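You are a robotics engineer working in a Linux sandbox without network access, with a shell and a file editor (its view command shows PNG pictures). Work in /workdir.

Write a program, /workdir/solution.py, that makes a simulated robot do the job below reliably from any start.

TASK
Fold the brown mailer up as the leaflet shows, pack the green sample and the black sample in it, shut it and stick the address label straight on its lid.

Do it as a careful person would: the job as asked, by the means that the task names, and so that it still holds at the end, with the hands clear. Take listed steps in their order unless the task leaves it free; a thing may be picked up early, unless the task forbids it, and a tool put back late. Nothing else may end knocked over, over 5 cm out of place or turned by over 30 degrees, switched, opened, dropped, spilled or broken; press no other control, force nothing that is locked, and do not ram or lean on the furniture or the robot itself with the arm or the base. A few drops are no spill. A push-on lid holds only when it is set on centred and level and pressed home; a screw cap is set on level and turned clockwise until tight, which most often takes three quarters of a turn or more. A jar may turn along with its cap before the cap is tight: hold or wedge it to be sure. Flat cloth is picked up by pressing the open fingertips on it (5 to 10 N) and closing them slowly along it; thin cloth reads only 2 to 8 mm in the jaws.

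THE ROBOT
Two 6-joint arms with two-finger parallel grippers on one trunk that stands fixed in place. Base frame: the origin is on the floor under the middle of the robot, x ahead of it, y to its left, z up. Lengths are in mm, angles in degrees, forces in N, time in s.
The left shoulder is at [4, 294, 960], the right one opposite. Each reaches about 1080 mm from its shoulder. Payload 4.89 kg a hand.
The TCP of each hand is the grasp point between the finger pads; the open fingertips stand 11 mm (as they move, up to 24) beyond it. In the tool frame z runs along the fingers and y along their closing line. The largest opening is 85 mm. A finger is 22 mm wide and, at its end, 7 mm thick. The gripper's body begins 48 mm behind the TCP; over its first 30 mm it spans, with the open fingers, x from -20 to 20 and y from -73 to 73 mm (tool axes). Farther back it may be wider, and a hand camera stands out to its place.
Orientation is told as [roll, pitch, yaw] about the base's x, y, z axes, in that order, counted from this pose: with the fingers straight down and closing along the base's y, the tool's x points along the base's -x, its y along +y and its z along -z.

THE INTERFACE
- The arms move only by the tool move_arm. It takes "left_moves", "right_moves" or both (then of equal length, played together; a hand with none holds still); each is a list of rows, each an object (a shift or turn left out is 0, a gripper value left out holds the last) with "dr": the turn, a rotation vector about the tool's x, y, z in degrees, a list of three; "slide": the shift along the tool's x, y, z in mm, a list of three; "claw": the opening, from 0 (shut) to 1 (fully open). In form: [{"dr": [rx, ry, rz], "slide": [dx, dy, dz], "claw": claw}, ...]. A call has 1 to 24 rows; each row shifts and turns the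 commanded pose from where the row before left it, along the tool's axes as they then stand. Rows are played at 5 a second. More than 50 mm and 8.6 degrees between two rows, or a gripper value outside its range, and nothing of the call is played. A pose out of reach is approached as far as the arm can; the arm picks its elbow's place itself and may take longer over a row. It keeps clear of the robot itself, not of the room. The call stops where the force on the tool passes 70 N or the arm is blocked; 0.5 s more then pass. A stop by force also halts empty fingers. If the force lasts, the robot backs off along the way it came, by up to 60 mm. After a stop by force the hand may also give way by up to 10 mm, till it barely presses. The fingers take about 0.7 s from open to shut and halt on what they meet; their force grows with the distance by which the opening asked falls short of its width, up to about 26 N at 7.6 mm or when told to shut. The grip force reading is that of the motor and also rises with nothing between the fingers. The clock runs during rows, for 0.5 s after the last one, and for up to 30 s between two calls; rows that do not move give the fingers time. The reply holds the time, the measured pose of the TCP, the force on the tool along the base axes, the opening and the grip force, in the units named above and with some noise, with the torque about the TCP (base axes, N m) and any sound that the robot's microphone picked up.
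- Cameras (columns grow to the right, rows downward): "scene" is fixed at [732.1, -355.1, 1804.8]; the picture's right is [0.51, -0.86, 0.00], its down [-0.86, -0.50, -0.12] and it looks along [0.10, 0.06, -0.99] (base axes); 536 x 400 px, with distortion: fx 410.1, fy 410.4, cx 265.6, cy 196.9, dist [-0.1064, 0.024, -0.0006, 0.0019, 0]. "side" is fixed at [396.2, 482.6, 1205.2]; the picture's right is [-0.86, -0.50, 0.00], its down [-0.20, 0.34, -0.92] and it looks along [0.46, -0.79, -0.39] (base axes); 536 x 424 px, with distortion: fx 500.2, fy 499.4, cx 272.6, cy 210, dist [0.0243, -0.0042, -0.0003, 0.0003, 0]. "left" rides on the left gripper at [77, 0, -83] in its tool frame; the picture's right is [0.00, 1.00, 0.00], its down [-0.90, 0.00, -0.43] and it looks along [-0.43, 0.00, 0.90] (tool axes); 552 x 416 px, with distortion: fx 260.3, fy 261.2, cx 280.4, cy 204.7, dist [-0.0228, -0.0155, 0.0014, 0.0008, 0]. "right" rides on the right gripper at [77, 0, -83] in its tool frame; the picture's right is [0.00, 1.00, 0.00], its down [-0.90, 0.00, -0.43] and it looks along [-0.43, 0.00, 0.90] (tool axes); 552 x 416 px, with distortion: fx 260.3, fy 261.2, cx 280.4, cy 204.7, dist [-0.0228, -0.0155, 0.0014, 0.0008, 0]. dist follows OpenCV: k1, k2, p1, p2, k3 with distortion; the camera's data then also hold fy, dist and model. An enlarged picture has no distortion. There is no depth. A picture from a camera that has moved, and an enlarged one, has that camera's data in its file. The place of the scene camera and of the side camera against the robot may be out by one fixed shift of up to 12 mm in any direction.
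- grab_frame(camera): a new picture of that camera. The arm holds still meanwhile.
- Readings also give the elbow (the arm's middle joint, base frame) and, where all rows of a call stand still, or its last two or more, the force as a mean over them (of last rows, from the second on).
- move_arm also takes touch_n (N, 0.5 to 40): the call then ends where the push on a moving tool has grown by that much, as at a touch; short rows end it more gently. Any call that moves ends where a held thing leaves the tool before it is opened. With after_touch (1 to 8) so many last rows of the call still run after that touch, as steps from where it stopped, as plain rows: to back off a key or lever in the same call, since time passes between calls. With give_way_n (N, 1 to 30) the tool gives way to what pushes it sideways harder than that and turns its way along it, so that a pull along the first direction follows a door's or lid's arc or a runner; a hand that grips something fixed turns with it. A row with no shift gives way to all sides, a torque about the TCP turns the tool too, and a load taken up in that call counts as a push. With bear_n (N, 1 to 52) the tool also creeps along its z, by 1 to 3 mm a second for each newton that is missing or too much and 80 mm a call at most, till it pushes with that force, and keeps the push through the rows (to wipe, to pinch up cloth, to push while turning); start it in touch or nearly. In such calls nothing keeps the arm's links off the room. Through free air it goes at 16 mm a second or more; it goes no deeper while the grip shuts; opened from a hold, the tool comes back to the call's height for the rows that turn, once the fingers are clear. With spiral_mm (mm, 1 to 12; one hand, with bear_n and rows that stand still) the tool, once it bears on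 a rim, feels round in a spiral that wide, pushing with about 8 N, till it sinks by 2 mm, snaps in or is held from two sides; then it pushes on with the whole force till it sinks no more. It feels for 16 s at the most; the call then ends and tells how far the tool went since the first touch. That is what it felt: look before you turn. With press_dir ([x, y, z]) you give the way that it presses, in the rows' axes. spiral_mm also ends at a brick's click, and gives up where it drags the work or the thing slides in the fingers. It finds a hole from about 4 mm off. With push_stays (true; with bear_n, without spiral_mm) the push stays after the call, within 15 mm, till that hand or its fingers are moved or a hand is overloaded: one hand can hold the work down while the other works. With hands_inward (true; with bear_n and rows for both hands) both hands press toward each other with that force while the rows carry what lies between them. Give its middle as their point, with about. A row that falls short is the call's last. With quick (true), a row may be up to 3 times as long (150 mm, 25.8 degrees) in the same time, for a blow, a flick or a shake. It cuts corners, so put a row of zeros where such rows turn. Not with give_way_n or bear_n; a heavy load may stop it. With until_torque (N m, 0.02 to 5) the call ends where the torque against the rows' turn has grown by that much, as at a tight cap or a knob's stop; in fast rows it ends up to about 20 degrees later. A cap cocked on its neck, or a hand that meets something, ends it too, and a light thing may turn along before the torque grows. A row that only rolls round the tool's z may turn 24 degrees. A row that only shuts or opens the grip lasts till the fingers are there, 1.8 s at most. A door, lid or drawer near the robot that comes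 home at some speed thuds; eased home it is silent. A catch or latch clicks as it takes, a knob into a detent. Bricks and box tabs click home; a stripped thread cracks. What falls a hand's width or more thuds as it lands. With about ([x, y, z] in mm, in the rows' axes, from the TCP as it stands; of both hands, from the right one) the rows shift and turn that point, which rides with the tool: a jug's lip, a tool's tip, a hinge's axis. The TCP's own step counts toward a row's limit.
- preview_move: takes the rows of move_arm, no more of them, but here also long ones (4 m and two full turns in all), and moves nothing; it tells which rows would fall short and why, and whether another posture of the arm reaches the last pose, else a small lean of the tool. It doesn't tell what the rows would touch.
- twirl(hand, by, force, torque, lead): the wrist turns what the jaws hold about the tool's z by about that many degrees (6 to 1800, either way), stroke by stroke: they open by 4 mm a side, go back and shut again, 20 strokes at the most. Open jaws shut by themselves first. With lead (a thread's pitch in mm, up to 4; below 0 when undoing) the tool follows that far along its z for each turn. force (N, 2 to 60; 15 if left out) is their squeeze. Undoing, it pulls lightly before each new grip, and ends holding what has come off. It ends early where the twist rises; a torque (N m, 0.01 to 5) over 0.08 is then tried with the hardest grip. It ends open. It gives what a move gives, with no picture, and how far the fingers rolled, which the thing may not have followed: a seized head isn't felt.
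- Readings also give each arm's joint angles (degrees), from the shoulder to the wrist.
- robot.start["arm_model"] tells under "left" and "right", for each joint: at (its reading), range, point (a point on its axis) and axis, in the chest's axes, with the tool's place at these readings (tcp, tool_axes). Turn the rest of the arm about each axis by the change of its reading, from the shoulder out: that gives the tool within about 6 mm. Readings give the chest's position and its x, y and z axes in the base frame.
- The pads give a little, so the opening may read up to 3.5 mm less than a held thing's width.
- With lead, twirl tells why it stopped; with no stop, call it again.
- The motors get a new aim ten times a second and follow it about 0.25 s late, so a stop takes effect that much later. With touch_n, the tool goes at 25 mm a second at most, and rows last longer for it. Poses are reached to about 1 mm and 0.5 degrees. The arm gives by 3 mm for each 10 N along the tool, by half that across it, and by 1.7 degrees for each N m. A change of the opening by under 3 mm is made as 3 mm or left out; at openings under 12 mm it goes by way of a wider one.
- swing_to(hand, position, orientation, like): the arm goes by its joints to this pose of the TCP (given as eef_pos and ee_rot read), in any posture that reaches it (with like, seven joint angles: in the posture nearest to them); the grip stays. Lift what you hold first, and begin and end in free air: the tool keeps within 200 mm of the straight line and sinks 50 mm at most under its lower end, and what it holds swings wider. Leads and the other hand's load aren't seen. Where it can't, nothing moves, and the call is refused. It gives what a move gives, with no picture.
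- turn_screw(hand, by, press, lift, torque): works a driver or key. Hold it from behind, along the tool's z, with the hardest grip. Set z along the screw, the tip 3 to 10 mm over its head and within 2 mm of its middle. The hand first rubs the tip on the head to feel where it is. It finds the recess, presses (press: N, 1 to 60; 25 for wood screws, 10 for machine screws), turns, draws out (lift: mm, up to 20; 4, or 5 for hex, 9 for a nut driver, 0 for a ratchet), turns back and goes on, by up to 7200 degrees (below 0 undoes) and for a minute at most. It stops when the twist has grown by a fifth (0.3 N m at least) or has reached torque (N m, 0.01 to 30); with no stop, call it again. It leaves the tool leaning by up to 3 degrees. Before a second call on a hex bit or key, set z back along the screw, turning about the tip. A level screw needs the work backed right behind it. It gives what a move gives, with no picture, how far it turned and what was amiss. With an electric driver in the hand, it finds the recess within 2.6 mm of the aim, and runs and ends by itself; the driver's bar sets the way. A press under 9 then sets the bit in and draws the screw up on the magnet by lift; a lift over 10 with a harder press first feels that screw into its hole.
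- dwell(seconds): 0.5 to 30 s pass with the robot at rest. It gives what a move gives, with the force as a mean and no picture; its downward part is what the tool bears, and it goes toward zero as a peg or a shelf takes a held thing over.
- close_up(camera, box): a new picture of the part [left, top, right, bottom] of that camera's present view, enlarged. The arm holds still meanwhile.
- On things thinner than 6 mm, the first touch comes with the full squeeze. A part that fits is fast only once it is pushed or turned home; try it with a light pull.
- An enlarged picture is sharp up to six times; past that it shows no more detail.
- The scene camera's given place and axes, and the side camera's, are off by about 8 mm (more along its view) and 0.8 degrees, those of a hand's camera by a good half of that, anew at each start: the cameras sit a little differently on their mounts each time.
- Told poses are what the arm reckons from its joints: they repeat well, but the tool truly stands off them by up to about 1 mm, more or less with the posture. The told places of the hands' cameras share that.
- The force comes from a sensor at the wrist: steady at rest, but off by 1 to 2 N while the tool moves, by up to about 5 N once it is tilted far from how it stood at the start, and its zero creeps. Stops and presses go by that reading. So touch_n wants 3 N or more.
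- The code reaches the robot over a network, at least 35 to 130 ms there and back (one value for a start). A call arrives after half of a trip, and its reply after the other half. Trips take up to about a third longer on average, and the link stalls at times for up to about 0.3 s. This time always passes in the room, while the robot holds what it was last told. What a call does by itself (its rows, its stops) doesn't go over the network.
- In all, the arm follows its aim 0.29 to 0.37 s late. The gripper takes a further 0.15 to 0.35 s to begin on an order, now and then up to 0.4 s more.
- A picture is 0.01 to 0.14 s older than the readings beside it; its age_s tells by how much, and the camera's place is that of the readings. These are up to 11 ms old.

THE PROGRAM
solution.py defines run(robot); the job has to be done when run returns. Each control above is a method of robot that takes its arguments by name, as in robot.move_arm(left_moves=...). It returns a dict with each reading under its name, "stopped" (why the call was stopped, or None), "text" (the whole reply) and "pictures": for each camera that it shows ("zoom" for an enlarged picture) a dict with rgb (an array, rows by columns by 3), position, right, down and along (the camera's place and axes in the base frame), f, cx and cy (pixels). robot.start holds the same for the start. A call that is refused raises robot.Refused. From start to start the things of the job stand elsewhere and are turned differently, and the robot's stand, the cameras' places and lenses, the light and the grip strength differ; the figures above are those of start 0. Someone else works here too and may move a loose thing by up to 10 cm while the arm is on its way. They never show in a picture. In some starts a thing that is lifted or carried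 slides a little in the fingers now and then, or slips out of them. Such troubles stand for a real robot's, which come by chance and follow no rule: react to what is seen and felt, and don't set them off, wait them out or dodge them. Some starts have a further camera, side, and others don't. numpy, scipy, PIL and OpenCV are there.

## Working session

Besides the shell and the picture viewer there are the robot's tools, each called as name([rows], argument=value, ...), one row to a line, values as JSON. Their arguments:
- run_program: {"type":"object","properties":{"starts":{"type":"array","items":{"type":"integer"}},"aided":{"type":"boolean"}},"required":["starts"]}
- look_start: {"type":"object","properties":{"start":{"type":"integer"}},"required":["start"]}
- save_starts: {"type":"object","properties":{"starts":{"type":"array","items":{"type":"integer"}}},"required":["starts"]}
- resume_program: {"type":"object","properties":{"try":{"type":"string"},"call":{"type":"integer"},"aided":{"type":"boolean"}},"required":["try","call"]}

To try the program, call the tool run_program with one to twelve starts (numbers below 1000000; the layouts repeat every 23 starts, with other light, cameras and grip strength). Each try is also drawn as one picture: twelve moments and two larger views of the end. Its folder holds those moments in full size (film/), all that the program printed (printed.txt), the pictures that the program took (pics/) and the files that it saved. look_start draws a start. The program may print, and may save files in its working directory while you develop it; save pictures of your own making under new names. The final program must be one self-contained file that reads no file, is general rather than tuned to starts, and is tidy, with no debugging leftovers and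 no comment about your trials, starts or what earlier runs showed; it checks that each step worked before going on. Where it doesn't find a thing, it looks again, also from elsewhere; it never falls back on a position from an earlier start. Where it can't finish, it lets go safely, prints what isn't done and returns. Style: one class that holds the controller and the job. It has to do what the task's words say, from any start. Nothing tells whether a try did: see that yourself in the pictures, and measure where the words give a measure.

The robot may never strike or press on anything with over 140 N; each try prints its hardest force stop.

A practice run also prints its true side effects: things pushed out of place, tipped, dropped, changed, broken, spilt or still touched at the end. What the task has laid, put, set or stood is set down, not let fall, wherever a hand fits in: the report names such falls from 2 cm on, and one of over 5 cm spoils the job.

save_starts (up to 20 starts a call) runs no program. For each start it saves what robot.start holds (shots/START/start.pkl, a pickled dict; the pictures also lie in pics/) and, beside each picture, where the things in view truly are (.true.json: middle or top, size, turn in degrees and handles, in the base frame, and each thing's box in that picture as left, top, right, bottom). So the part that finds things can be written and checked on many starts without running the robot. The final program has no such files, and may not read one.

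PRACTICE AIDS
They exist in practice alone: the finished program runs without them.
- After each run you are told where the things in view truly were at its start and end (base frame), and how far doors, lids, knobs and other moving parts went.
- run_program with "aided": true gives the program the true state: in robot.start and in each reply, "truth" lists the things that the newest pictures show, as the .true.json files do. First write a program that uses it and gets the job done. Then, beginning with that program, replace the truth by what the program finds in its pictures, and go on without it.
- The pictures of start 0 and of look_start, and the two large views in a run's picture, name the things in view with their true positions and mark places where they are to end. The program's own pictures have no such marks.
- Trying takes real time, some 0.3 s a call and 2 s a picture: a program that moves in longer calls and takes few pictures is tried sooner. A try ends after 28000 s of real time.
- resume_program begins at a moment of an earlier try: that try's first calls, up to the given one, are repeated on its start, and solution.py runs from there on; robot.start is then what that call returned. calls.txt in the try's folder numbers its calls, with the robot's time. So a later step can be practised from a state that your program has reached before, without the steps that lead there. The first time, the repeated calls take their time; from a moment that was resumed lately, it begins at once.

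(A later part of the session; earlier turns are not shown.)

run_program(starts=[100,101,102,103,104,105,106,107,108,109,110,111], aided=true)

```text
start 100: the program ran to its end; ended at 603 s after 417 calls; force stops 0; side effects: none; picture: runs/062_start100/film.png
truly, at the start (base frame, mm): brown mailer middle [717.0, -356.0, 731.0], turned -85.0 degrees; green sample middle [701.0, -55.0, 738.0], turned 19.0 degrees; brown mailer inside top [721.0, -355.0, 733.0], turned -85.0 degrees; black sample middle [822.0, -68.0, 738.0], turned 64.0 degrees; address label middle [788.0, -587.0, 806.0], turned -75.0 degrees; brown mailer right front ear middle [656.0, -459.0, 731.0], turned to -0.0 degrees (shut 90.0, open 0.0); brown mailer front wall middle [647.0, -361.0, 731.0], turned to 0.0 degrees (shut 90.0, open 0.0); brown mailer right outer wall middle [726.0, -468.0, 731.0], turned to -0.0 degrees (shut 90.0, open 0.0); brown mailer right wall top middle [729.0, -501.0, 731.0], turned to -0.0 degrees (shut 90.0, open 0.0); brown mailer right inner wall middle [732.0, -533.0, 731.0], turned to -0.0 degrees (shut 90.0, open 0.0); brown mailer left inner wall middle [703.0, -178.0, 731.0], turned to -0.0 degrees (shut 90.0, open 0.0); brown mailer left front ear middle [640.0, -264.0, 731.0], turned to -0.0 degrees (shut 90.0, open 0.0); brown mailer right back ear middle [794.0, -447.0, 731.0], turned to 0.0 degrees (shut 90.0, open 0.0); brown mailer left wall top middle [705.0, -210.0, 731.0], turned to -0.0 degrees (shut 90.0, open 0.0); brown mailer back wall middle [788.0, -350.0, 731.0], turned to -0.0 degrees (shut 90.0, open 0.0); label feeder middle [849.0, -571.0, 767.0], turned -75.0 degrees
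truly, at the end (base frame, mm): brown mailer middle [659.0, -150.0, 731.0], turned -90.0 degrees; green sample middle [737.0, 155.0, 738.0], turned 0.0 degrees; brown mailer inside top [663.0, -150.0, 733.0], turned -90.0 degrees; black sample middle [860.0, 108.0, 738.0], turned 0.0 degrees; address label middle [788.0, -587.0, 806.0], turned -75.0 degrees; brown mailer right lid wing middle [697.0, -242.0, 829.0], turned to 11.5 degrees (shut 90.0, open 0.0); brown mailer left lid wing middle [701.0, -57.0, 829.0], turned to 0.0 degrees (shut 90.0, open 0.0); brown mailer left wall top middle [658.0, -70.0, 791.0], turned to 86.9 degrees (shut 90.0, open 0.0); brown mailer right wall top middle [659.0, -230.0, 790.0], turned to 94.7 degrees (shut 90.0, open 0.0); brown mailer left front ear middle [635.0, -70.0, 759.0], turned to 89.3 degrees (shut 90.0, open 0.0); brown mailer right front ear middle [635.0, -230.0, 759.0], turned to 89.3 degrees (shut 90.0, open 0.0); brown mailer left outer wall middle [658.0, -67.0, 761.0], turned to 89.5 degrees (shut 90.0, open 0.0); brown mailer right outer wall middle [659.0, -234.0, 761.0], turned to 89.5 degrees (shut 90.0, open 0.0); brown mailer left inner wall middle [658.0, -74.0, 762.0], turned to 92.4 degrees (shut 90.0, open 0.0); brown mailer right inner wall middle [659.0, -226.0, 761.0], turned to 84.6 degrees (shut 90.0, open 0.0); brown mailer left back ear middle [683.0, -70.0, 759.0], turned to 89.3 degrees (shut 90.0, open 0.0)
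truly, parts that move: brown mailer right front ear turns from 90 (shut) to 0 (open) degrees: -0 at the start, -22.7 to 157.8 on the way, 89.3 at the end; brown mailer front wall turns from 90 (shut) to 0 (open) degrees: 0 at the start, 0 to 146.5 on the way, 89.8 at the end; brown mailer right outer wall turns from 90 (shut) to 0 (open) degrees: -0 at the start, -0.2 to 90.7 on the way, 89.5 at the end; brown mailer right wall top turns from 90 (shut) to 0 (open) degrees: -0 at the start, -0 to 100.1 on the way, 94.7 at the end; brown mailer right inner wall turns from 90 (shut) to 0 (open) degrees: -0 at the start, -0 to 100 on the way, 84.6 at the end; brown mailer left inner wall turns from 90 (shut) to 0 (open) degrees: -0 at the start, -0 to 101.8 on the way, 92.4 at the end; brown mailer left front ear turns from 90 (shut) to 0 (open) degrees: -0 at the start, -22.7 to 155.4 on the way, 89.3 at the end; brown mailer right back ear turns from 90 (shut) to 0 (open) degrees: 0 at the start, -21.2 to 153 on the way, 89.3 at the end

start 101: the program ran to its end; ended at 822 s after 507 calls; force stops 0; side effects: none; picture: runs/062_start101/film.png
truly, at the start (base frame, mm): brown mailer middle [760.0, -276.0, 731.0], turned -106.0 degrees; green sample middle [929.0, -112.0, 738.0], turned 70.0 degrees; brown mailer inside top [764.0, -277.0, 733.0], turned -106.0 degrees; black sample middle [705.0, 8.0, 738.0], turned 11.0 degrees; address label middle [812.0, -618.0, 806.0], turned -74.0 degrees; brown mailer right front ear middle [667.0, -351.0, 731.0], turned to -0.0 degrees (shut 90.0, open 0.0); brown mailer front wall middle [692.0, -257.0, 731.0], turned to 0.0 degrees (shut 90.0, open 0.0); brown mailer right wall top middle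 [720.0, -416.0, 731.0], turned to -0.0 degrees (shut 90.0, open 0.0); brown mailer right inner wall middle [711.0, -447.0, 731.0], turned to -0.0 degrees (shut 90.0, open 0.0); brown mailer right outer wall middle [729.0, -385.0, 731.0], turned to -0.0 degrees (shut 90.0, open 0.0); brown mailer left front ear middle [720.0, -163.0, 731.0], turned to -0.0 degrees (shut 90.0, open 0.0); brown mailer left inner wall middle [808.0, -105.0, 731.0], turned to -0.0 degrees (shut 90.0, open 0.0); brown mailer left wall top middle [799.0, -136.0, 731.0], turned to -0.0 degrees (shut 90.0, open 0.0); brown mailer right back ear middle [800.0, -389.0, 731.0], turned to 0.0 degrees (shut 90.0, open 0.0)
truly, at the end (base frame, mm): brown mailer middle [661.0, -151.0, 731.0], turned -90.0 degrees; green sample middle [660.0, -150.0, 741.0], turned -91.0 degrees; brown mailer inside top [665.0, -151.0, 733.0], turned -90.0 degrees; black sample middle [661.0, -151.0, 758.0], turned -90.0 degrees; address label middle [663.0, -172.0, 790.0], turned -91.0 degrees; brown mailer right wall top middle [661.0, -232.0, 790.0], turned to 92.6 degrees (shut 90.0, open 0.0); brown mailer left wall top middle [661.0, -71.0, 791.0], turned to 86.6 degrees (shut 90.0, open 0.0); brown mailer right front ear middle [637.0, -232.0, 759.0], turned to 89.3 degrees (shut 90.0, open 0.0); brown mailer left front ear middle [637.0, -71.0, 759.0], turned to 89.3 degrees (shut 90.0, open 0.0); brown mailer right outer wall middle [661.0, -235.0, 761.0], turned to 89.5 degrees (shut 90.0, open 0.0); brown mailer left outer wall middle [661.0, -68.0, 761.0], turned to 89.5 degrees (shut 90.0, open 0.0); brown mailer right inner wall middle [661.0, -228.0, 762.0], turned to 86.7 degrees (shut 90.0, open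 0.0); brown mailer right lid wing middle [664.0, -221.0, 768.0], turned to 96.0 degrees (shut 90.0, open 0.0); brown mailer left inner wall middle [661.0, -75.0, 762.0], turned to 92.7 degrees (shut 90.0, open 0.0); brown mailer left lid wing middle [664.0, -82.0, 768.0], turned to 96.3 degrees (shut 90.0, open 0.0); brown mailer right back ear middle [685.0, -232.0, 759.0], turned to 89.3 degrees (shut 90.0, open 0.0)
truly, parts that move: brown mailer right front ear turns from 90 (shut) to 0 (open) degrees: -0 at the start, -21.1 to 158.3 on the way, 89.3 at the end; brown mailer front wall turns from 90 (shut) to 0 (open) degrees: 0 at the start, 0 to 145.9 on the way, 89.1 at the end; brown mailer right wall top turns from 90 (shut) to 0 (open) degrees: -0 at the start, -0 to 99.8 on the way, 92.6 at the end; brown mailer right inner wall turns from 90 (shut) to 0 (open) degrees: -0 at the start, -0 to 109.1 on the way, 86.7 at the end; brown mailer right outer wall turns from 90 (shut) to 0 (open) degrees: -0 at the start, -0.2 to 91 on the way, 89.5 at the end; brown mailer left front ear turns from 90 (shut) to 0 (open) degrees: -0 at the start, -21.1 to 159.1 on the way, 89.3 at the end; brown mailer left inner wall turns from 90 (shut) to 0 (open) degrees: -0 at the start, -0 to 109.7 on the way, 92.7 at the end; brown mailer left wall top turns from 90 (shut) to 0 (open) degrees: -0 at the start, -0 to 99.5 on the way, 86.6 at the end

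start 102: the program ran to its end; ended at 808 s after 506 calls; force stops 0; side effects: none; picture: runs/062_start102/film.png
truly, at the start (base frame, mm): brown mailer middle [718.0, -495.0, 731.0], turned -103.0 degrees; green sample middle [739.0, -46.0, 738.0], turned -80.0 degrees; brown mailer inside top [722.0, -496.0, 733.0], turned -103.0 degrees; black sample middle [752.0, -189.0, 738.0], turned 66.0 degrees; address label middle [855.0, -661.0, 806.0], turned -113.0 degrees; brown mailer right front ear middle [629.0, -575.0, 731.0], turned to -0.0 degrees (shut 90.0, open 0.0); brown mailer front wall middle [650.0, -479.0, 731.0], turned to 0.0 degrees (shut 90.0, open 0.0); brown mailer right outer wall middle [694.0, -605.0, 731.0], turned to -0.0 degrees (shut 90.0, open 0.0); brown mailer right wall top middle [686.0, -637.0, 731.0], turned to -0.0 degrees (shut 90.0, open 0.0); brown mailer right inner wall middle [679.0, -668.0, 731.0], turned to -0.0 degrees (shut 90.0, open 0.0); brown mailer left front ear middle [672.0, -384.0, 731.0], turned to -0.0 degrees (shut 90.0, open 0.0); brown mailer right back ear middle [765.0, -605.0, 731.0], turned to 0.0 degrees (shut 90.0, open 0.0); brown mailer back wall middle [788.0, -510.0, 731.0], turned to -0.0 degrees (shut 90.0, open 0.0); brown mailer left outer wall middle [743.0, -385.0, 731.0], turned to -0.0 degrees (shut 90.0, open 0.0); brown mailer right lid wing middle [834.0, -616.0, 731.0], turned to 0.0 degrees (shut 90.0, open 0.0); brown mailer left wall top middle [751.0, -353.0, 731.0], turned to -0.0 degrees (shut 90.0, open 0.0)
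truly, at the end (base frame, mm): brown mailer middle [661.0, -149.0, 731.0], turned -91.0 degrees; green sample middle [660.0, -150.0, 741.0], turned -92.0 degrees; brown mailer inside top [665.0, -149.0, 733.0], turned -91.0 degrees; black sample middle [660.0, -150.0, 758.0], turned -92.0 degrees; address label middle [661.0, -171.0, 790.0], turned -91.0 degrees; brown mailer left wall top middle [662.0, -69.0, 791.0], turned to 87.7 degrees (shut 90.0, open 0.0); brown mailer right wall top middle [660.0, -230.0, 790.0], turned to 94.4 degrees (shut 90.0, open 0.0); brown mailer left front ear middle [638.0, -69.0, 759.0], turned to 89.3 degrees (shut 90.0, open 0.0); brown mailer right front ear middle [636.0, -229.0, 759.0], turned to 89.3 degrees (shut 90.0, open 0.0); brown mailer left outer wall middle [662.0, -66.0, 761.0], turned to 89.5 degrees (shut 90.0, open 0.0); brown mailer right outer wall middle [660.0, -233.0, 761.0], turned to 89.5 degrees (shut 90.0, open 0.0); brown mailer left inner wall middle [662.0, -73.0, 762.0], turned to 91.5 degrees (shut 90.0, open 0.0); brown mailer left lid wing middle [665.0, -79.0, 768.0], turned to 95.4 degrees (shut 90.0, open 0.0); brown mailer right inner wall middle [660.0, -226.0, 761.0], turned to 84.9 degrees (shut 90.0, open 0.0); brown mailer right lid wing middle [662.0, -219.0, 768.0], turned to 96.1 degrees (shut 90.0, open 0.0); brown mailer right back ear middle [683.0, -230.0, 759.0], turned to 89.3 degrees (shut 90.0, open 0.0)
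truly, parts that move: brown mailer right front ear turns from 90 (shut) to 0 (open) degrees: -0 at the start, -17.9 to 161 on the way, 89.3 at the end; brown mailer front wall turns from 90 (shut) to 0 (open) degrees: 0 at the start, 0 to 144.7 on the way, 89.1 at the end; brown mailer right outer wall turns from 90 (shut) to 0 (open) degrees: -0 at the start, -0.2 to 90.9 on the way, 89.5 at the end; brown mailer right wall top turns from 90 (shut) to 0 (open) degrees: -0 at the start, -0.1 to 99.9 on the way, 94.4 at the end; brown mailer right inner wall turns from 90 (shut) to 0 (open) degrees: -0 at the start, -0 to 107.5 on the way, 84.9 at the end; brown mailer left front ear turns from 90 (shut) to 0 (open) degrees: -0 at the start, -17.9 to 158.3 on the way, 89.3 at the end; brown mailer right back ear turns from 90 (shut) to 0 (open) degrees: 0 at the start, -18 to 152.9 on the way, 89.3 at the end; brown mailer back wall turns from 90 (shut) to 0 (open) degrees: -0 at the start, -0.2 to 144.4 on the way, 91.3 at the end

start 103: the program ran to its end; ended at 799 s after 508 calls; force stops 0; side effects: none; picture: runs/062_start103/film.png
truly, at the start (base frame, mm): brown mailer middle [754.0, -308.0, 731.0], turned -82.0 degrees; green sample middle [649.0, -127.0, 738.0], turned 98.0 degrees; brown mailer inside top [757.0, -308.0, 733.0], turned -82.0 degrees; black sample middle [887.0, -84.0, 738.0], turned -21.0 degrees; address label middle [742.0, -653.0, 806.0], turned -73.0 degrees; brown mailer right front ear middle [699.0, -415.0, 731.0], turned to -0.0 degrees (shut 90.0, open 0.0); brown mailer front wall middle [684.0, -319.0, 731.0], turned to 0.0 degrees (shut 90.0, open 0.0); brown mailer right wall top middle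 [775.0, -453.0, 731.0], turned to -0.0 degrees (shut 90.0, open 0.0); brown mailer right outer wall middle [770.0, -420.0, 731.0], turned to -0.0 degrees (shut 90.0, open 0.0); brown mailer right inner wall middle [779.0, -484.0, 731.0], turned to -0.0 degrees (shut 90.0, open 0.0); label feeder middle [803.0, -635.0, 767.0], turned -73.0 degrees; brown mailer left inner wall middle [728.0, -133.0, 731.0], turned to -0.0 degrees (shut 90.0, open 0.0); brown mailer left front ear middle [671.0, -222.0, 731.0], turned to -0.0 degrees (shut 90.0, open 0.0); brown mailer right back ear middle [836.0, -395.0, 731.0], turned to 0.0 degrees (shut 90.0, open 0.0); brown mailer left wall top middle [732.0, -164.0, 731.0], turned to -0.0 degrees (shut 90.0, open 0.0)
truly, at the end (base frame, mm): brown mailer middle [662.0, -151.0, 731.0], turned -92.0 degrees; green sample middle [661.0, -150.0, 741.0], turned 88.0 degrees; brown mailer inside top [666.0, -151.0, 733.0], turned -92.0 degrees; black sample middle [662.0, -151.0, 758.0], turned -92.0 degrees; address label middle [664.0, -171.0, 790.0], turned -92.0 degrees; brown mailer right wall top middle [660.0, -231.0, 790.0], turned to 93.8 degrees (shut 90.0, open 0.0); brown mailer left wall top middle [665.0, -70.0, 790.0], turned to 94.4 degrees (shut 90.0, open 0.0); brown mailer right front ear middle [636.0, -230.0, 759.0], turned to 89.3 degrees (shut 90.0, open 0.0); brown mailer left front ear middle [640.0, -70.0, 759.0], turned to 89.3 degrees (shut 90.0, open 0.0); brown mailer right outer wall middle [660.0, -234.0, 761.0], turned to 89.5 degrees (shut 90.0, open 0.0); brown mailer right inner wall middle [660.0, -227.0, 761.0], turned to 85.5 degrees (shut 90.0, open 0.0); brown mailer left outer wall middle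 [665.0, -67.0, 761.0], turned to 89.5 degrees (shut 90.0, open 0.0); brown mailer right lid wing middle [663.0, -220.0, 768.0], turned to 96.4 degrees (shut 90.0, open 0.0); brown mailer left inner wall middle [665.0, -74.0, 761.0], turned to 84.9 degrees (shut 90.0, open 0.0); brown mailer left lid wing middle [667.0, -81.0, 768.0], turned to 95.3 degrees (shut 90.0, open 0.0); brown mailer right back ear middle [683.0, -231.0, 759.0], turned to 89.3 degrees (shut 90.0, open 0.0)
truly, parts that move: brown mailer right front ear turns from 90 (shut) to 0 (open) degrees: -0 at the start, -20.3 to 156.7 on the way, 89.3 at the end; brown mailer front wall turns from 90 (shut) to 0 (open) degrees: 0 at the start, 0 to 145.6 on the way, 89.1 at the end; brown mailer right wall top turns from 90 (shut) to 0 (open) degrees: -0 at the start, -0.3 to 100.1 on the way, 93.8 at the end; brown mailer right outer wall turns from 90 (shut) to 0 (open) degrees: -0 at the start, -0.2 to 91.2 on the way, 89.5 at the end; brown mailer right inner wall turns from 90 (shut) to 0 (open) degrees: -0 at the start, -0 to 100.2 on the way, 85.5 at the end; brown mailer left inner wall turns from 90 (shut) to 0 (open) degrees: -0 at the start, -0.1 to 103.2 on the way, 84.9 at the end; brown mailer left front ear turns from 90 (shut) to 0 (open) degrees: -0 at the start, -20.3 to 157.6 on the way, 89.3 at the end; brown mailer right back ear turns from 90 (shut) to 0 (open) degrees: 0 at the start, -13.9 to 153.6 on the way, 89.3 at the end

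start 104: the program ran to its end; ended at 791 s after 508 calls; force stops 0; side effects: none; picture: runs/062_start104/film.png
truly, at the start (base frame, mm): brown mailer middle [759.0, -317.0, 731.0], turned -124.0 degrees; green sample middle [871.0, -80.0, 738.0], turned -157.0 degrees; brown mailer inside top [762.0, -319.0, 733.0], turned -124.0 degrees; black sample middle [719.0, -83.0, 738.0], turned -22.0 degrees; address label middle [854.0, -602.0, 806.0], turned -127.0 degrees; brown mailer right inner wall middle [659.0, -464.0, 731.0], turned to -0.0 degrees (shut 90.0, open 0.0); brown mailer right wall top middle [677.0, -437.0, 731.0], turned to -0.0 degrees (shut 90.0, open 0.0); brown mailer right front ear middle [647.0, -358.0, 731.0], turned to -0.0 degrees (shut 90.0, open 0.0); brown mailer right outer wall middle [696.0, -410.0, 731.0], turned to -0.0 degrees (shut 90.0, open 0.0); brown mailer right back ear middle [762.0, -436.0, 731.0], turned to 0.0 degrees (shut 90.0, open 0.0); brown mailer left front ear middle [757.0, -197.0, 731.0], turned to -0.0 degrees (shut 90.0, open 0.0); brown mailer front wall middle [701.0, -277.0, 731.0], turned to 0.0 degrees (shut 90.0, open 0.0); brown mailer right lid wing middle [822.0, -472.0, 731.0], turned to 0.0 degrees (shut 90.0, open 0.0)
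truly, at the end (base frame, mm): brown mailer middle [662.0, -149.0, 731.0], turned -91.0 degrees; green sample middle [663.0, -148.0, 741.0], turned 88.0 degrees; brown mailer inside top [666.0, -149.0, 733.0], turned -91.0 degrees; black sample middle [660.0, -149.0, 758.0], turned -91.0 degrees; address label middle [662.0, -170.0, 790.0], turned -91.0 degrees; brown mailer right wall top middle [661.0, -229.0, 791.0], turned to 90.4 degrees (shut 90.0, open 0.0); brown mailer left wall top middle [664.0, -69.0, 790.0], turned to 93.9 degrees (shut 90.0, open 0.0); brown mailer right front ear middle [636.0, -229.0, 759.0], turned to 89.3 degrees (shut 90.0, open 0.0); brown mailer left front ear middle [640.0, -69.0, 759.0], turned to 89.3 degrees (shut 90.0, open 0.0); brown mailer right outer wall middle [660.0, -233.0, 761.0], turned to 89.5 degrees (shut 90.0, open 0.0); brown mailer left outer wall middle [664.0, -66.0, 761.0], turned to 89.5 degrees (shut 90.0, open 0.0); brown mailer right inner wall middle [661.0, -226.0, 762.0], turned to 88.9 degrees (shut 90.0, open 0.0); brown mailer right lid wing middle [663.0, -219.0, 768.0], turned to 95.7 degrees (shut 90.0, open 0.0); brown mailer left inner wall middle [664.0, -73.0, 761.0], turned to 85.3 degrees (shut 90.0, open 0.0); brown mailer left lid wing middle [666.0, -79.0, 768.0], turned to 95.8 degrees (shut 90.0, open 0.0); brown mailer right back ear middle [684.0, -230.0, 759.0], turned to 89.3 degrees (shut 90.0, open 0.0)
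truly, parts that move: brown mailer right inner wall turns from 90 (shut) to 0 (open) degrees: -0 at the start, -0 to 109.6 on the way, 88.9 at the end; brown mailer right wall top turns from 90 (shut) to 0 (open) degrees: -0 at the start, -0.3 to 100.1 on the way, 90.4 at the end; brown mailer right front ear turns from 90 (shut) to 0 (open) degrees: -0 at the start, -19.7 to 158.6 on the way, 89.3 at the end; brown mailer right outer wall turns from 90 (shut) to 0 (open) degrees: -0 at the start, -0.2 to 90.9 on the way, 89.5 at the end; brown mailer right back ear turns from 90 (shut) to 0 (open) degrees: 0 at the start, -17.4 to 152.6 on the way, 89.3 at the end; brown mailer left front ear turns from 90 (shut) to 0 (open) degrees: -0 at the start, -19.7 to 157.6 on the way, 89.3 at the end; brown mailer front wall turns from 90 (shut) to 0 (open) degrees: 0 at the start, 0 to 145.4 on the way, 89.1 at the end; brown mailer right lid wing turns from 90 (shut) to 0 (open) degrees: 0 at the start, 0 to 167.9 on the way, 95.7 at the end

start 105: the program ran to its end; ended at 921 s after 572 calls; force stops 0; side effects: none; picture: runs/062_start105/film.png
truly, at the start (base frame, mm): brown mailer middle [807.0, -414.0, 732.0], turned -128.0 degrees; green sample middle [829.0, 34.0, 738.0], turned 30.0 degrees; brown mailer inside top [810.0, -417.0, 733.0], turned -128.0 degrees; black sample middle [827.0, -195.0, 738.0], turned -42.0 degrees; address label middle [869.0, -633.0, 806.0], turned -115.0 degrees; brown mailer right front ear middle [693.0, -449.0, 732.0], turned to 0.0 degrees (shut 90.0, open 0.0); brown mailer right inner wall middle [698.0, -555.0, 732.0], turned to -0.0 degrees (shut 90.0, open 0.0); brown mailer right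 wall top middle [718.0, -530.0, 732.0], turned to -0.0 degrees (shut 90.0, open 0.0); brown mailer right outer wall middle [738.0, -504.0, 732.0], turned to -0.0 degrees (shut 90.0, open 0.0); brown mailer front wall middle [751.0, -371.0, 732.0], turned to -0.0 degrees (shut 90.0, open 0.0)
truly, at the end (base frame, mm): brown mailer middle [711.0, -146.0, 731.0], turned -92.0 degrees; green sample middle [711.0, -145.0, 741.0], turned -93.0 degrees; brown mailer inside top [715.0, -146.0, 733.0], turned -92.0 degrees; black sample middle [713.0, -146.0, 758.0], turned 88.0 degrees; address label middle [714.0, -164.0, 790.0], turned -93.0 degrees; brown mailer right wall top middle [708.0, -226.0, 791.0], turned to 89.0 degrees (shut 90.0, open 0.0); brown mailer left wall top middle [714.0, -66.0, 790.0], turned to 93.7 degrees (shut 90.0, open 0.0); brown mailer right front ear middle [684.0, -225.0, 759.0], turned to 89.3 degrees (shut 90.0, open 0.0); brown mailer left front ear middle [690.0, -65.0, 759.0], turned to 89.3 degrees (shut 90.0, open 0.0); brown mailer right outer wall middle [708.0, -229.0, 761.0], turned to 89.5 degrees (shut 90.0, open 0.0); brown mailer left outer wall middle [714.0, -62.0, 761.0], turned to 89.5 degrees (shut 90.0, open 0.0); brown mailer right inner wall middle [708.0, -222.0, 762.0], turned to 90.3 degrees (shut 90.0, open 0.0); brown mailer right lid wing middle [711.0, -216.0, 768.0], turned to 95.1 degrees (shut 90.0, open 0.0); brown mailer left inner wall middle [714.0, -69.0, 761.0], turned to 85.6 degrees (shut 90.0, open 0.0); brown mailer left lid wing middle [716.0, -76.0, 768.0], turned to 95.0 degrees (shut 90.0, open 0.0); brown mailer right back ear middle [732.0, -227.0, 759.0], turned to 89.3 degrees (shut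 90.0, open 0.0)
truly, parts that move: brown mailer right front ear turns from 90 (shut) to 0 (open) degrees: 0 at the start, -24.8 to 161 on the way, 89.3 at the end; brown mailer right inner wall turns from 90 (shut) to 0 (open) degrees: -0 at the start, -0 to 108.6 on the way, 90.3 at the end; brown mailer right wall top turns from 90 (shut) to 0 (open) degrees: -0 at the start, -0 to 100 on the way, 89 at the end; brown mailer right outer wall turns from 90 (shut) to 0 (open) degrees: -0 at the start, -0.2 to 90.5 on the way, 89.5 at the end; brown mailer front wall turns from 90 (shut) to 0 (open) degrees: -0 at the start, -0 to 147.2 on the way, 89.2 at the end; brown mailer left front ear turns from 90 (shut) to 0 (open) degrees: -0 at the start, -24.8 to 156.5 on the way, 89.3 at the end; brown mailer right back ear turns from 90 (shut) to 0 (open) degrees: 0 at the start, -21 to 154.7 on the way, 89.3 at the end; brown mailer back wall turns from 90 (shut) to 0 (open) degrees: 0 at the start, -0.2 to 145.5 on the way, 91.3 at the end

start 106: the program ran to its end; ended at 829 s after 526 calls; force stops 0; side effects: none; picture: runs/062_start106/film.png
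truly, at the start (base frame, mm): brown mailer middle [769.0, -366.0, 731.0], turned -118.0 degrees; green sample middle [835.0, 38.0, 738.0], turned 161.0 degrees; brown mailer inside top [773.0, -368.0, 733.0], turned -118.0 degrees; black sample middle [781.0, -118.0, 738.0], turned -36.0 degrees; address label middle [848.0, -677.0, 806.0], turned -72.0 degrees; brown mailer right inner wall middle [685.0, -523.0, 731.0], turned to -0.0 degrees (shut 90.0, open 0.0); brown mailer right front ear middle [662.0, -419.0, 731.0], turned to -0.0 degrees (shut 90.0, open 0.0); brown mailer right wall top middle [700.0, -495.0, 731.0], turned to -0.0 degrees (shut 90.0, open 0.0); brown mailer right outer wall middle [716.0, -466.0, 731.0], turned to -0.0 degrees (shut 90.0, open 0.0); brown mailer left front ear middle [755.0, -247.0, 731.0], turned to -0.0 degrees (shut 90.0, open 0.0); brown mailer right back ear middle [784.0, -485.0, 731.0], turned to 0.0 degrees (shut 90.0, open 0.0); brown mailer front wall middle [707.0, -333.0, 731.0], turned to 0.0 degrees (shut 90.0, open 0.0); brown mailer left inner wall middle [854.0, -209.0, 731.0], turned to -0.0 degrees (shut 90.0, open 0.0); brown mailer left wall top middle [838.0, -238.0, 731.0], turned to -0.0 degrees (shut 90.0, open 0.0); brown mailer left outer wall middle [823.0, -267.0, 731.0], turned to -0.0 degrees (shut 90.0, open 0.0); brown mailer right lid wing middle [848.0, -514.0, 731.0], turned to 0.0 degrees (shut 90.0, open 0.0)
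truly, at the end (base frame, mm): brown mailer middle [661.0, -151.0, 731.0], turned -90.0 degrees; green sample middle [660.0, -152.0, 741.0], turned 90.0 degrees; brown mailer inside top [665.0, -151.0, 733.0], turned -90.0 degrees; black sample middle [659.0, -151.0, 758.0], turned -91.0 degrees; address label middle [662.0, -171.0, 790.0], turned -91.0 degrees; brown mailer right wall top middle [660.0, -231.0, 790.0], turned to 94.2 degrees (shut 90.0, open 0.0); brown mailer left wall top middle [661.0, -71.0, 790.0], turned to 91.0 degrees (shut 90.0, open 0.0); brown mailer right front ear middle [636.0, -231.0, 759.0], turned to 89.3 degrees (shut 90.0, open 0.0); brown mailer left front ear middle [637.0, -71.0, 759.0], turned to 89.3 degrees (shut 90.0, open 0.0); brown mailer right outer wall middle [660.0, -235.0, 761.0], turned to 89.5 degrees (shut 90.0, open 0.0); brown mailer left outer wall middle [661.0, -67.0, 761.0], turned to 89.5 degrees (shut 90.0, open 0.0); brown mailer right inner wall middle [660.0, -227.0, 761.0], turned to 85.1 degrees (shut 90.0, open 0.0); brown mailer right lid wing middle [663.0, -221.0, 768.0], turned to 95.8 degrees (shut 90.0, open 0.0); brown mailer left inner wall middle [661.0, -75.0, 762.0], turned to 88.3 degrees (shut 90.0, open 0.0); brown mailer left lid wing middle [664.0, -81.0, 768.0], turned to 96.5 degrees (shut 90.0, open 0.0); brown mailer right back ear middle [684.0, -231.0, 759.0], turned to 89.3 degrees (shut 90.0, open 0.0)
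truly, parts that move: brown mailer right inner wall turns from 90 (shut) to 0 (open) degrees: -0 at the start, -0 to 99.4 on the way, 85.1 at the end; brown mailer right front ear turns from 90 (shut) to 0 (open) degrees: -0 at the start, -17.2 to 158.2 on the way, 89.3 at the end; brown mailer right wall top turns from 90 (shut) to 0 (open) degrees: -0 at the start, -0 to 100 on the way, 94.2 at the end; brown mailer right outer wall turns from 90 (shut) to 0 (open) degrees: -0 at the start, -0.3 to 91.2 on the way, 89.5 at the end; brown mailer left front ear turns from 90 (shut) to 0 (open) degrees: -0 at the start, -17.2 to 159.1 on the way, 89.3 at the end; brown mailer right back ear turns from 90 (shut) to 0 (open) degrees: 0 at the start, -23.8 to 153.6 on the way, 89.3 at the end; brown mailer front wall turns from 90 (shut) to 0 (open) degrees: 0 at the start, 0 to 144.4 on the way, 89.1 at the end; brown mailer left inner wall turns from 90 (shut) to 0 (open) degrees: -0 at the start, -0 to 108.9 on the way, 88.3 at the end

start 107: the program ran to its end; ended at 825 s after 526 calls; force stops 0; side effects: none; picture: runs/062_start107/film.png
truly, at the start (base frame, mm): brown mailer middle [723.0, -459.0, 731.0], turned -101.0 degrees; green sample middle [676.0, -246.0, 738.0], turned 6.0 degrees; brown mailer inside top [727.0, -459.0, 733.0], turned -101.0 degrees; black sample middle [705.0, -75.0, 738.0], turned -22.0 degrees; address label middle [760.0, -758.0, 806.0], turned -73.0 degrees; brown mailer right front ear middle [636.0, -541.0, 731.0], turned to -0.0 degrees (shut 90.0, open 0.0); brown mailer right wall top middle [695.0, -602.0, 731.0], turned to -0.0 degrees (shut 90.0, open 0.0); brown mailer right outer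 wall middle [701.0, -569.0, 731.0], turned to -0.0 degrees (shut 90.0, open 0.0); brown mailer right inner wall middle [689.0, -633.0, 731.0], turned to -0.0 degrees (shut 90.0, open 0.0); brown mailer front wall middle [654.0, -445.0, 731.0], turned to 0.0 degrees (shut 90.0, open 0.0); brown mailer left inner wall middle [758.0, -284.0, 731.0], turned to -0.0 degrees (shut 90.0, open 0.0); brown mailer right back ear middle [772.0, -568.0, 731.0], turned to 0.0 degrees (shut 90.0, open 0.0); brown mailer left front ear middle [674.0, -349.0, 731.0], turned to -0.0 degrees (shut 90.0, open 0.0); brown mailer left wall top middle [752.0, -315.0, 731.0], turned to -0.0 degrees (shut 90.0, open 0.0); brown mailer back wall middle [793.0, -472.0, 731.0], turned to -0.0 degrees (shut 90.0, open 0.0); brown mailer left outer wall middle [745.0, -348.0, 731.0], turned to -0.0 degrees (shut 90.0, open 0.0)
truly, at the end (base frame, mm): brown mailer middle [670.0, -151.0, 731.0], turned -89.0 degrees; green sample middle [669.0, -150.0, 741.0], turned -89.0 degrees; brown mailer inside top [674.0, -151.0, 733.0], turned -89.0 degrees; black sample middle [673.0, -150.0, 758.0], turned -89.0 degrees; address label middle [671.0, -171.0, 790.0], turned -90.0 degrees; brown mailer left wall top middle [669.0, -71.0, 791.0], turned to 89.3 degrees (shut 90.0, open 0.0); brown mailer right wall top middle [670.0, -231.0, 790.0], turned to 92.3 degrees (shut 90.0, open 0.0); brown mailer right front ear middle [646.0, -231.0, 759.0], turned to 89.3 degrees (shut 90.0, open 0.0); brown mailer left front ear middle [645.0, -71.0, 759.0], turned to 89.3 degrees (shut 90.0, open 0.0); brown mailer left outer wall middle [669.0, -67.0, 761.0], turned to 89.5 degrees (shut 90.0, open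 0.0); brown mailer right outer wall middle [670.0, -235.0, 761.0], turned to 89.5 degrees (shut 90.0, open 0.0); brown mailer left inner wall middle [669.0, -75.0, 762.0], turned to 90.0 degrees (shut 90.0, open 0.0); brown mailer right inner wall middle [670.0, -227.0, 762.0], turned to 87.0 degrees (shut 90.0, open 0.0); brown mailer right lid wing middle [673.0, -221.0, 768.0], turned to 95.8 degrees (shut 90.0, open 0.0); brown mailer left lid wing middle [671.0, -81.0, 768.0], turned to 96.1 degrees (shut 90.0, open 0.0); brown mailer left back ear middle [692.0, -71.0, 759.0], turned to 89.3 degrees (shut 90.0, open 0.0)
truly, parts that move: brown mailer right front ear turns from 90 (shut) to 0 (open) degrees: -0 at the start, -17.2 to 157.2 on the way, 89.3 at the end; brown mailer right wall top turns from 90 (shut) to 0 (open) degrees: -0 at the start, -0 to 100.2 on the way, 92.3 at the end; brown mailer right outer wall turns from 90 (shut) to 0 (open) degrees: -0 at the start, -0.2 to 90.6 on the way, 89.5 at the end; brown mailer right inner wall turns from 90 (shut) to 0 (open) degrees: -0 at the start, -0.1 to 109.4 on the way, 87 at the end; brown mailer front wall turns from 90 (shut) to 0 (open) degrees: 0 at the start, 0 to 144.3 on the way, 89.1 at the end; brown mailer left inner wall turns from 90 (shut) to 0 (open) degrees: -0 at the start, -0 to 108.6 on the way, 90 at the end; brown mailer right back ear turns from 90 (shut) to 0 (open) degrees: 0 at the start, -14.4 to 154.1 on the way, 89.3 at the end; brown mailer left front ear turns from 90 (shut) to 0 (open) degrees: -0 at the start, -17.2 to 155 on the way, 89.3 at the end

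start 108: the program ran to its end; ended at 862 s after 542 calls; force stops 0; side effects: none; picture: runs/062_start108/film.png
truly, at the start (base frame, mm): brown mailer middle [683.0, -422.0, 731.0], turned -100.0 degrees; green sample middle [686.0, -98.0, 738.0], turned -13.0 degrees; brown mailer inside top [686.0, -422.0, 733.0], turned -100.0 degrees; black sample middle [819.0, -140.0, 738.0], turned 154.0 degrees; address label middle [773.0, -638.0, 806.0], turned -88.0 degrees; brown mailer right front ear middle [597.0, -505.0, 731.0], turned to -0.0 degrees (shut 90.0, open 0.0); brown mailer right wall top middle [656.0, -565.0, 731.0], turned to -0.0 degrees (shut 90.0, open 0.0); brown mailer right outer wall middle [662.0, -533.0, 731.0], turned to -0.0 degrees (shut 90.0, open 0.0); brown mailer right inner wall middle [650.0, -596.0, 731.0], turned to -0.0 degrees (shut 90.0, open 0.0); brown mailer front wall middle [613.0, -409.0, 731.0], turned to -0.0 degrees (shut 90.0, open 0.0); brown mailer right back ear middle [733.0, -530.0, 731.0], turned to 0.0 degrees (shut 90.0, open 0.0); brown mailer left inner wall middle [715.0, -247.0, 731.0], turned to -0.0 degrees (shut 90.0, open 0.0); brown mailer left front ear middle [632.0, -313.0, 731.0], turned to -0.0 degrees (shut 90.0, open 0.0); brown mailer left wall top middle [709.0, -278.0, 731.0], turned to -0.0 degrees (shut 90.0, open 0.0); brown mailer back wall middle [753.0, -435.0, 731.0], turned to -0.0 degrees (shut 90.0, open 0.0); brown mailer left outer wall middle [703.0, -311.0, 731.0], turned to -0.0 degrees (shut 90.0, open 0.0)
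truly, at the end (base frame, mm): brown mailer middle [665.0, -147.0, 731.0], turned -92.0 degrees; green sample middle [664.0, -149.0, 741.0], turned -93.0 degrees; brown mailer inside top [669.0, -147.0, 733.0], turned -92.0 degrees; black sample middle [666.0, -147.0, 758.0], turned 87.0 degrees; address label middle [664.0, -167.0, 790.0], turned -93.0 degrees; brown mailer left wall top middle [668.0, -67.0, 790.0], turned to 93.8 degrees (shut 90.0, open 0.0); brown mailer right wall top middle [662.0, -227.0, 791.0], turned to 87.6 degrees (shut 90.0, open 0.0); brown mailer left front ear middle [644.0, -66.0, 759.0], turned to 89.3 degrees (shut 90.0, open 0.0); brown mailer right front ear middle [638.0, -226.0, 759.0], turned to 89.3 degrees (shut 90.0, open 0.0); brown mailer left outer wall middle [668.0, -63.0, 761.0], turned to 89.5 degrees (shut 90.0, open 0.0); brown mailer right outer wall middle [662.0, -230.0, 761.0], turned to 89.5 degrees (shut 90.0, open 0.0); brown mailer left inner wall middle [668.0, -70.0, 761.0], turned to 85.5 degrees (shut 90.0, open 0.0); brown mailer right inner wall middle [662.0, -223.0, 762.0], turned to 91.7 degrees (shut 90.0, open 0.0); brown mailer left lid wing middle [670.0, -77.0, 768.0], turned to 96.1 degrees (shut 90.0, open 0.0); brown mailer right lid wing middle [665.0, -217.0, 768.0], turned to 95.5 degrees (shut 90.0, open 0.0); brown mailer right back ear middle [685.0, -228.0, 759.0], turned to 89.3 degrees (shut 90.0, open 0.0)
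truly, parts that move: brown mailer right front ear turns from 90 (shut) to 0 (open) degrees: -0 at the start, -20.7 to 159.4 on the way, 89.3 at the end; brown mailer right wall top turns from 90 (shut) to 0 (open) degrees: -0 at the start, -0 to 100.1 on the way, 87.6 at the end; brown mailer right outer wall turns from 90 (shut) to 0 (open) degrees: -0 at the start, -0.3 to 90.5 on the way, 89.5 at the end; brown mailer right inner wall turns from 90 (shut) to 0 (open) degrees: -0 at the start, -0 to 109.5 on the way, 91.7 at the end; brown mailer front wall turns from 90 (shut) to 0 (open) degrees: -0 at the start, -0 to 145.7 on the way, 89.1 at the end; brown mailer right back ear turns from 90 (shut) to 0 (open) degrees: 0 at the start, -14.6 to 154.4 on the way, 89.3 at the end; brown mailer left inner wall turns from 90 (shut) to 0 (open) degrees: -0 at the start, -0 to 109.6 on the way, 85.5 at the end; brown mailer left front ear turns from 90 (shut) to 0 (open) degrees: -0 at the start, -20.7 to 161.1 on the way, 89.3 at the end

start 109: the program ran to its end; ended at 827 s after 508 calls; force stops 0; side effects: none; picture: runs/062_start109/film.png
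truly, at the start (base frame, mm): brown mailer middle [738.0, -375.0, 731.0], turned -111.0 degrees; green sample middle [809.0, -106.0, 738.0], turned -87.0 degrees; brown mailer inside top [742.0, -376.0, 733.0], turned -111.0 degrees; black sample middle [692.0, -13.0, 738.0], turned 30.0 degrees; address label middle [836.0, -619.0, 806.0], turned -122.0 degrees; brown mailer right front ear middle [639.0, -441.0, 731.0], turned to -0.0 degrees (shut 90.0, open 0.0); brown mailer front wall middle [672.0, -350.0, 731.0], turned to 0.0 degrees (shut 90.0, open 0.0); brown mailer right wall top middle [686.0, -511.0, 731.0], turned to -0.0 degrees (shut 90.0, open 0.0); brown mailer right outer wall middle [698.0, -480.0, 731.0], turned to -0.0 degrees (shut 90.0, open 0.0); brown mailer right inner wall middle [675.0, -541.0, 731.0], turned to -0.0 degrees (shut 90.0, open 0.0); brown mailer left front ear middle [709.0, -259.0, 731.0], turned to -0.0 degrees (shut 90.0, open 0.0); brown mailer right back ear middle [768.0, -491.0, 731.0], turned to 0.0 degrees (shut 90.0, open 0.0); brown mailer back wall middle [805.0, -400.0, 731.0], turned to -0.0 degrees (shut 90.0, open 0.0); brown mailer left outer wall middle [779.0, -269.0, 731.0], turned to -0.0 degrees (shut 90.0, open 0.0); brown mailer left wall top middle [791.0, -239.0, 731.0], turned to -0.0 degrees (shut 90.0, open 0.0); brown mailer right lid wing middle [835.0, -512.0, 731.0], turned to 0.0 degrees (shut 90.0, open 0.0)
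truly, at the end (base frame, mm): brown mailer middle [662.0, -150.0, 731.0], turned -92.0 degrees; green sample middle [661.0, -149.0, 741.0], turned -92.0 degrees; brown mailer inside top [666.0, -150.0, 733.0], turned -92.0 degrees; black sample middle [663.0, -150.0, 758.0], turned -93.0 degrees; address label middle [662.0, -170.0, 790.0], turned -93.0 degrees; brown mailer right wall top middle [659.0, -230.0, 790.0], turned to 94.0 degrees (shut 90.0, open 0.0); brown mailer left wall top middle [665.0, -69.0, 790.0], turned to 93.9 degrees (shut 90.0, open 0.0); brown mailer right front ear middle [635.0, -229.0, 759.0], turned to 89.3 degrees (shut 90.0, open 0.0); brown mailer left front ear middle [641.0, -69.0, 759.0], turned to 89.3 degrees (shut 90.0, open 0.0); brown mailer right outer wall middle [659.0, -233.0, 761.0], turned to 89.5 degrees (shut 90.0, open 0.0); brown mailer left outer wall middle [665.0, -66.0, 761.0], turned to 89.5 degrees (shut 90.0, open 0.0); brown mailer right inner wall middle [659.0, -226.0, 761.0], turned to 85.3 degrees (shut 90.0, open 0.0); brown mailer right lid wing middle [662.0, -219.0, 768.0], turned to 95.9 degrees (shut 90.0, open 0.0); brown mailer left inner wall middle [665.0, -73.0, 761.0], turned to 85.4 degrees (shut 90.0, open 0.0); brown mailer left lid wing middle [667.0, -80.0, 768.0], turned to 96.0 degrees (shut 90.0, open 0.0); brown mailer right back ear middle [682.0, -230.0, 759.0], turned to 89.3 degrees (shut 90.0, open 0.0)
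truly, parts that move: brown mailer right front ear turns from 90 (shut) to 0 (open) degrees: -0 at the start, -16.3 to 154.4 on the way, 89.3 at the end; brown mailer front wall turns from 90 (shut) to 0 (open) degrees: 0 at the start, 0 to 144 on the way, 89.1 at the end; brown mailer right wall top turns from 90 (shut) to 0 (open) degrees: -0 at the start, -0.1 to 100.2 on the way, 94 at the end; brown mailer right outer wall turns from 90 (shut) to 0 (open) degrees: -0 at the start, -0.2 to 90.5 on the way, 89.5 at the end; brown mailer right inner wall turns from 90 (shut) to 0 (open) degrees: -0 at the start, -0 to 99.5 on the way, 85.3 at the end; brown mailer left front ear turns from 90 (shut) to 0 (open) degrees: -0 at the start, -16.3 to 158 on the way, 89.3 at the end; brown mailer right back ear turns from 90 (shut) to 0 (open) degrees: 0 at the start, -18.5 to 154.9 on the way, 89.3 at the end; brown mailer back wall turns from 90 (shut) to 0 (open) degrees: -0 at the start, -0.2 to 144.6 on the way, 91.3 at the end

start 110: the program ran to its end; ended at 851 s after 535 calls; force stops 0; side effects: none; picture: runs/062_start110/film.png
truly, at the start (base frame, mm): brown mailer middle [692.0, -381.0, 731.0], turned -98.0 degrees; green sample middle [773.0, -3.0, 738.0], turned 119.0 degrees; brown mailer inside top [696.0, -382.0, 733.0], turned -98.0 degrees; black sample middle [900.0, -126.0, 738.0], turned -124.0 degrees; address label middle [728.0, -676.0, 806.0], turned -61.0 degrees; brown mailer right inner wall middle [667.0, -557.0, 731.0], turned to -0.0 degrees (shut 90.0, open 0.0); brown mailer right front ear middle [610.0, -468.0, 731.0], turned to -0.0 degrees (shut 90.0, open 0.0); brown mailer right wall top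 middle [672.0, -526.0, 731.0], turned to -0.0 degrees (shut 90.0, open 0.0); brown mailer right outer wall middle [676.0, -493.0, 731.0], turned to -0.0 degrees (shut 90.0, open 0.0); label feeder middle [784.0, -646.0, 767.0], turned -61.0 degrees; brown mailer right back ear middle [747.0, -488.0, 731.0], turned to 0.0 degrees (shut 90.0, open 0.0); brown mailer left inner wall middle [717.0, -205.0, 731.0], turned to -0.0 degrees (shut 90.0, open 0.0); brown mailer front wall middle [622.0, -371.0, 731.0], turned to 0.0 degrees (shut 90.0, open 0.0); brown mailer left front ear middle [638.0, -275.0, 731.0], turned to -0.0 degrees (shut 90.0, open 0.0); brown mailer left wall top middle [713.0, -237.0, 731.0], turned to -0.0 degrees (shut 90.0, open 0.0); brown mailer left outer wall middle [708.0, -269.0, 731.0], turned to -0.0 degrees (shut 90.0, open 0.0)
truly, at the end (base frame, mm): brown mailer middle [664.0, -150.0, 731.0], turned -92.0 degrees; green sample middle [664.0, -151.0, 741.0], turned 88.0 degrees; brown mailer inside top [668.0, -150.0, 733.0], turned -92.0 degrees; black sample middle [664.0, -150.0, 758.0], turned 88.0 degrees; address label middle [665.0, -171.0, 790.0], turned -91.0 degrees; brown mailer right wall top middle [661.0, -230.0, 791.0], turned to 90.3 degrees (shut 90.0, open 0.0); brown mailer left wall top middle [666.0, -69.0, 791.0], turned to 88.7 degrees (shut 90.0, open 0.0); brown mailer right front ear middle [637.0, -229.0, 759.0], turned to 89.3 degrees (shut 90.0, open 0.0); brown mailer left front ear middle [642.0, -69.0, 759.0], turned to 89.3 degrees (shut 90.0, open 0.0); brown mailer right outer wall middle [661.0, -233.0, 761.0], turned to 89.5 degrees (shut 90.0, open 0.0); brown mailer left outer wall middle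 [666.0, -66.0, 761.0], turned to 89.5 degrees (shut 90.0, open 0.0); brown mailer right inner wall middle [661.0, -226.0, 762.0], turned to 89.0 degrees (shut 90.0, open 0.0); brown mailer right lid wing middle [664.0, -220.0, 768.0], turned to 95.0 degrees (shut 90.0, open 0.0); brown mailer left inner wall middle [666.0, -73.0, 762.0], turned to 90.6 degrees (shut 90.0, open 0.0); brown mailer left lid wing middle [668.0, -80.0, 768.0], turned to 96.5 degrees (shut 90.0, open 0.0); brown mailer right back ear middle [684.0, -230.0, 759.0], turned to 89.3 degrees (shut 90.0, open 0.0)
truly, parts that move: brown mailer right inner wall turns from 90 (shut) to 0 (open) degrees: -0 at the start, -0 to 109.7 on the way, 89 at the end; brown mailer right front ear turns from 90 (shut) to 0 (open) degrees: -0 at the start, -25.1 to 159.1 on the way, 89.3 at the end; brown mailer right wall top turns from 90 (shut) to 0 (open) degrees: -0 at the start, -0 to 100 on the way, 90.3 at the end; brown mailer right outer wall turns from 90 (shut) to 0 (open) degrees: -0 at the start, -0.2 to 90.5 on the way, 89.5 at the end; brown mailer right back ear turns from 90 (shut) to 0 (open) degrees: 0 at the start, -20.7 to 153.9 on the way, 89.3 at the end; brown mailer left inner wall turns from 90 (shut) to 0 (open) degrees: -0 at the start, -0 to 109.1 on the way, 90.6 at the end; brown mailer front wall turns from 90 (shut) to 0 (open) degrees: 0 at the start, 0 to 147.3 on the way, 89.1 at the end; brown mailer left front ear turns from 90 (shut) to 0 (open) degrees: -0 at the start, -25.1 to 159.4 on the way, 89.3 at the end

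start 111: the program ran to its end; ended at 846 s after 535 calls; force stops 0; side effects: none; picture: runs/062_start111/film.png
truly, at the start (base frame, mm): brown mailer middle [732.0, -298.0, 731.0], turned 67.0 degrees; green sample middle [799.0, 75.0, 738.0], turned 1.0 degrees; brown mailer inside top [729.0, -297.0, 733.0], turned 67.0 degrees; black sample middle [932.0, 37.0, 738.0], turned 160.0 degrees; address label middle [809.0, -570.0, 806.0], turned -59.0 degrees; brown mailer left lid wing middle [567.0, -329.0, 731.0], turned to 0.0 degrees (shut 90.0, open 0.0); brown mailer left back ear middle [630.0, -361.0, 731.0], turned to 0.0 degrees (shut 90.0, open 0.0); brown mailer left wall top middle [675.0, -432.0, 731.0], turned to -0.0 degrees (shut 90.0, open 0.0); brown mailer left inner wall middle [662.0, -462.0, 731.0], turned to -0.0 degrees (shut 90.0, open 0.0); brown mailer left outer wall middle [688.0, -402.0, 731.0], turned to -0.0 degrees (shut 90.0, open 0.0); brown mailer lid middle [603.0, -243.0, 731.0], turned to -0.0 degrees (shut 90.0, open 0.0); brown mailer back wall middle [667.0, -270.0, 731.0], turned to -0.0 degrees (shut 90.0, open 0.0); brown mailer tuck flap middle [543.0, -217.0, 731.0], turned to -0.0 degrees (shut 90.0, open 0.0); brown mailer left front ear middle [757.0, -415.0, 731.0], turned to -0.0 degrees (shut 90.0, open 0.0); brown mailer front wall middle [797.0, -326.0, 731.0], turned to -0.0 degrees (shut 90.0, open 0.0); brown mailer right lid wing middle [641.0, -158.0, 731.0], turned to 0.0 degrees (shut 90.0, open 0.0)
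truly, at the end (base frame, mm): brown mailer middle [665.0, -150.0, 731.0], turned -90.0 degrees; green sample middle [665.0, -150.0, 741.0], turned -90.0 degrees; brown mailer inside top [669.0, -150.0, 733.0], turned -90.0 degrees; black sample middle [663.0, -152.0, 758.0], turned 90.0 degrees; address label middle [666.0, -171.0, 790.0], turned -90.0 degrees; brown mailer right wall top middle [665.0, -230.0, 790.0], turned to 91.6 degrees (shut 90.0, open 0.0); brown mailer left wall top middle [666.0, -70.0, 790.0], turned to 93.0 degrees (shut 90.0, open 0.0); brown mailer right front ear middle [641.0, -230.0, 759.0], turned to 89.3 degrees (shut 90.0, open 0.0); brown mailer left front ear middle [641.0, -70.0, 759.0], turned to 89.3 degrees (shut 90.0, open 0.0); brown mailer right outer wall middle [665.0, -234.0, 761.0], turned to 89.5 degrees (shut 90.0, open 0.0); brown mailer left outer wall middle [666.0, -67.0, 761.0], turned to 89.5 degrees (shut 90.0, open 0.0); brown mailer right inner wall middle [665.0, -227.0, 762.0], turned to 87.7 degrees (shut 90.0, open 0.0); brown mailer right lid wing middle [668.0, -220.0, 768.0], turned to 94.8 degrees (shut 90.0, open 0.0); brown mailer left inner wall middle [666.0, -74.0, 761.0], turned to 86.3 degrees (shut 90.0, open 0.0); brown mailer left lid wing middle [668.0, -80.0, 768.0], turned to 96.1 degrees (shut 90.0, open 0.0); brown mailer right back ear middle [688.0, -230.0, 759.0], turned to 89.3 degrees (shut 90.0, open 0.0)
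truly, parts that move: brown mailer left lid wing turns from 90 (shut) to 0 (open) degrees: 0 at the start, 0 to 168.4 on the way, 96.1 at the end; brown mailer left back ear turns from 90 (shut) to 0 (open) degrees: 0 at the start, -15.9 to 154.7 on the way, 89.3 at the end; brown mailer left wall top turns from 90 (shut) to 0 (open) degrees: -0 at the start, -0 to 100.1 on the way, 93 at the end; brown mailer left inner wall turns from 90 (shut) to 0 (open) degrees: -0 at the start, -0 to 109.4 on the way, 86.3 at the end; brown mailer left outer wall turns from 90 (shut) to 0 (open) degrees: -0 at the start, -0.2 to 90.5 on the way, 89.5 at the end; brown mailer lid turns from 90 (shut) to 0 (open) degrees: -0 at the start, -6.8 to 91.5 on the way, 91.5 at the end; brown mailer back wall turns from 90 (shut) to 0 (open) degrees: -0 at the start, -0.3 to 143.5 on the way, 91.3 at the end; brown mailer tuck flap turns from 90 (shut) to 0 (open) degrees: -0 at the start, -0.4 to 120.4 on the way, 88.1 at the end
```

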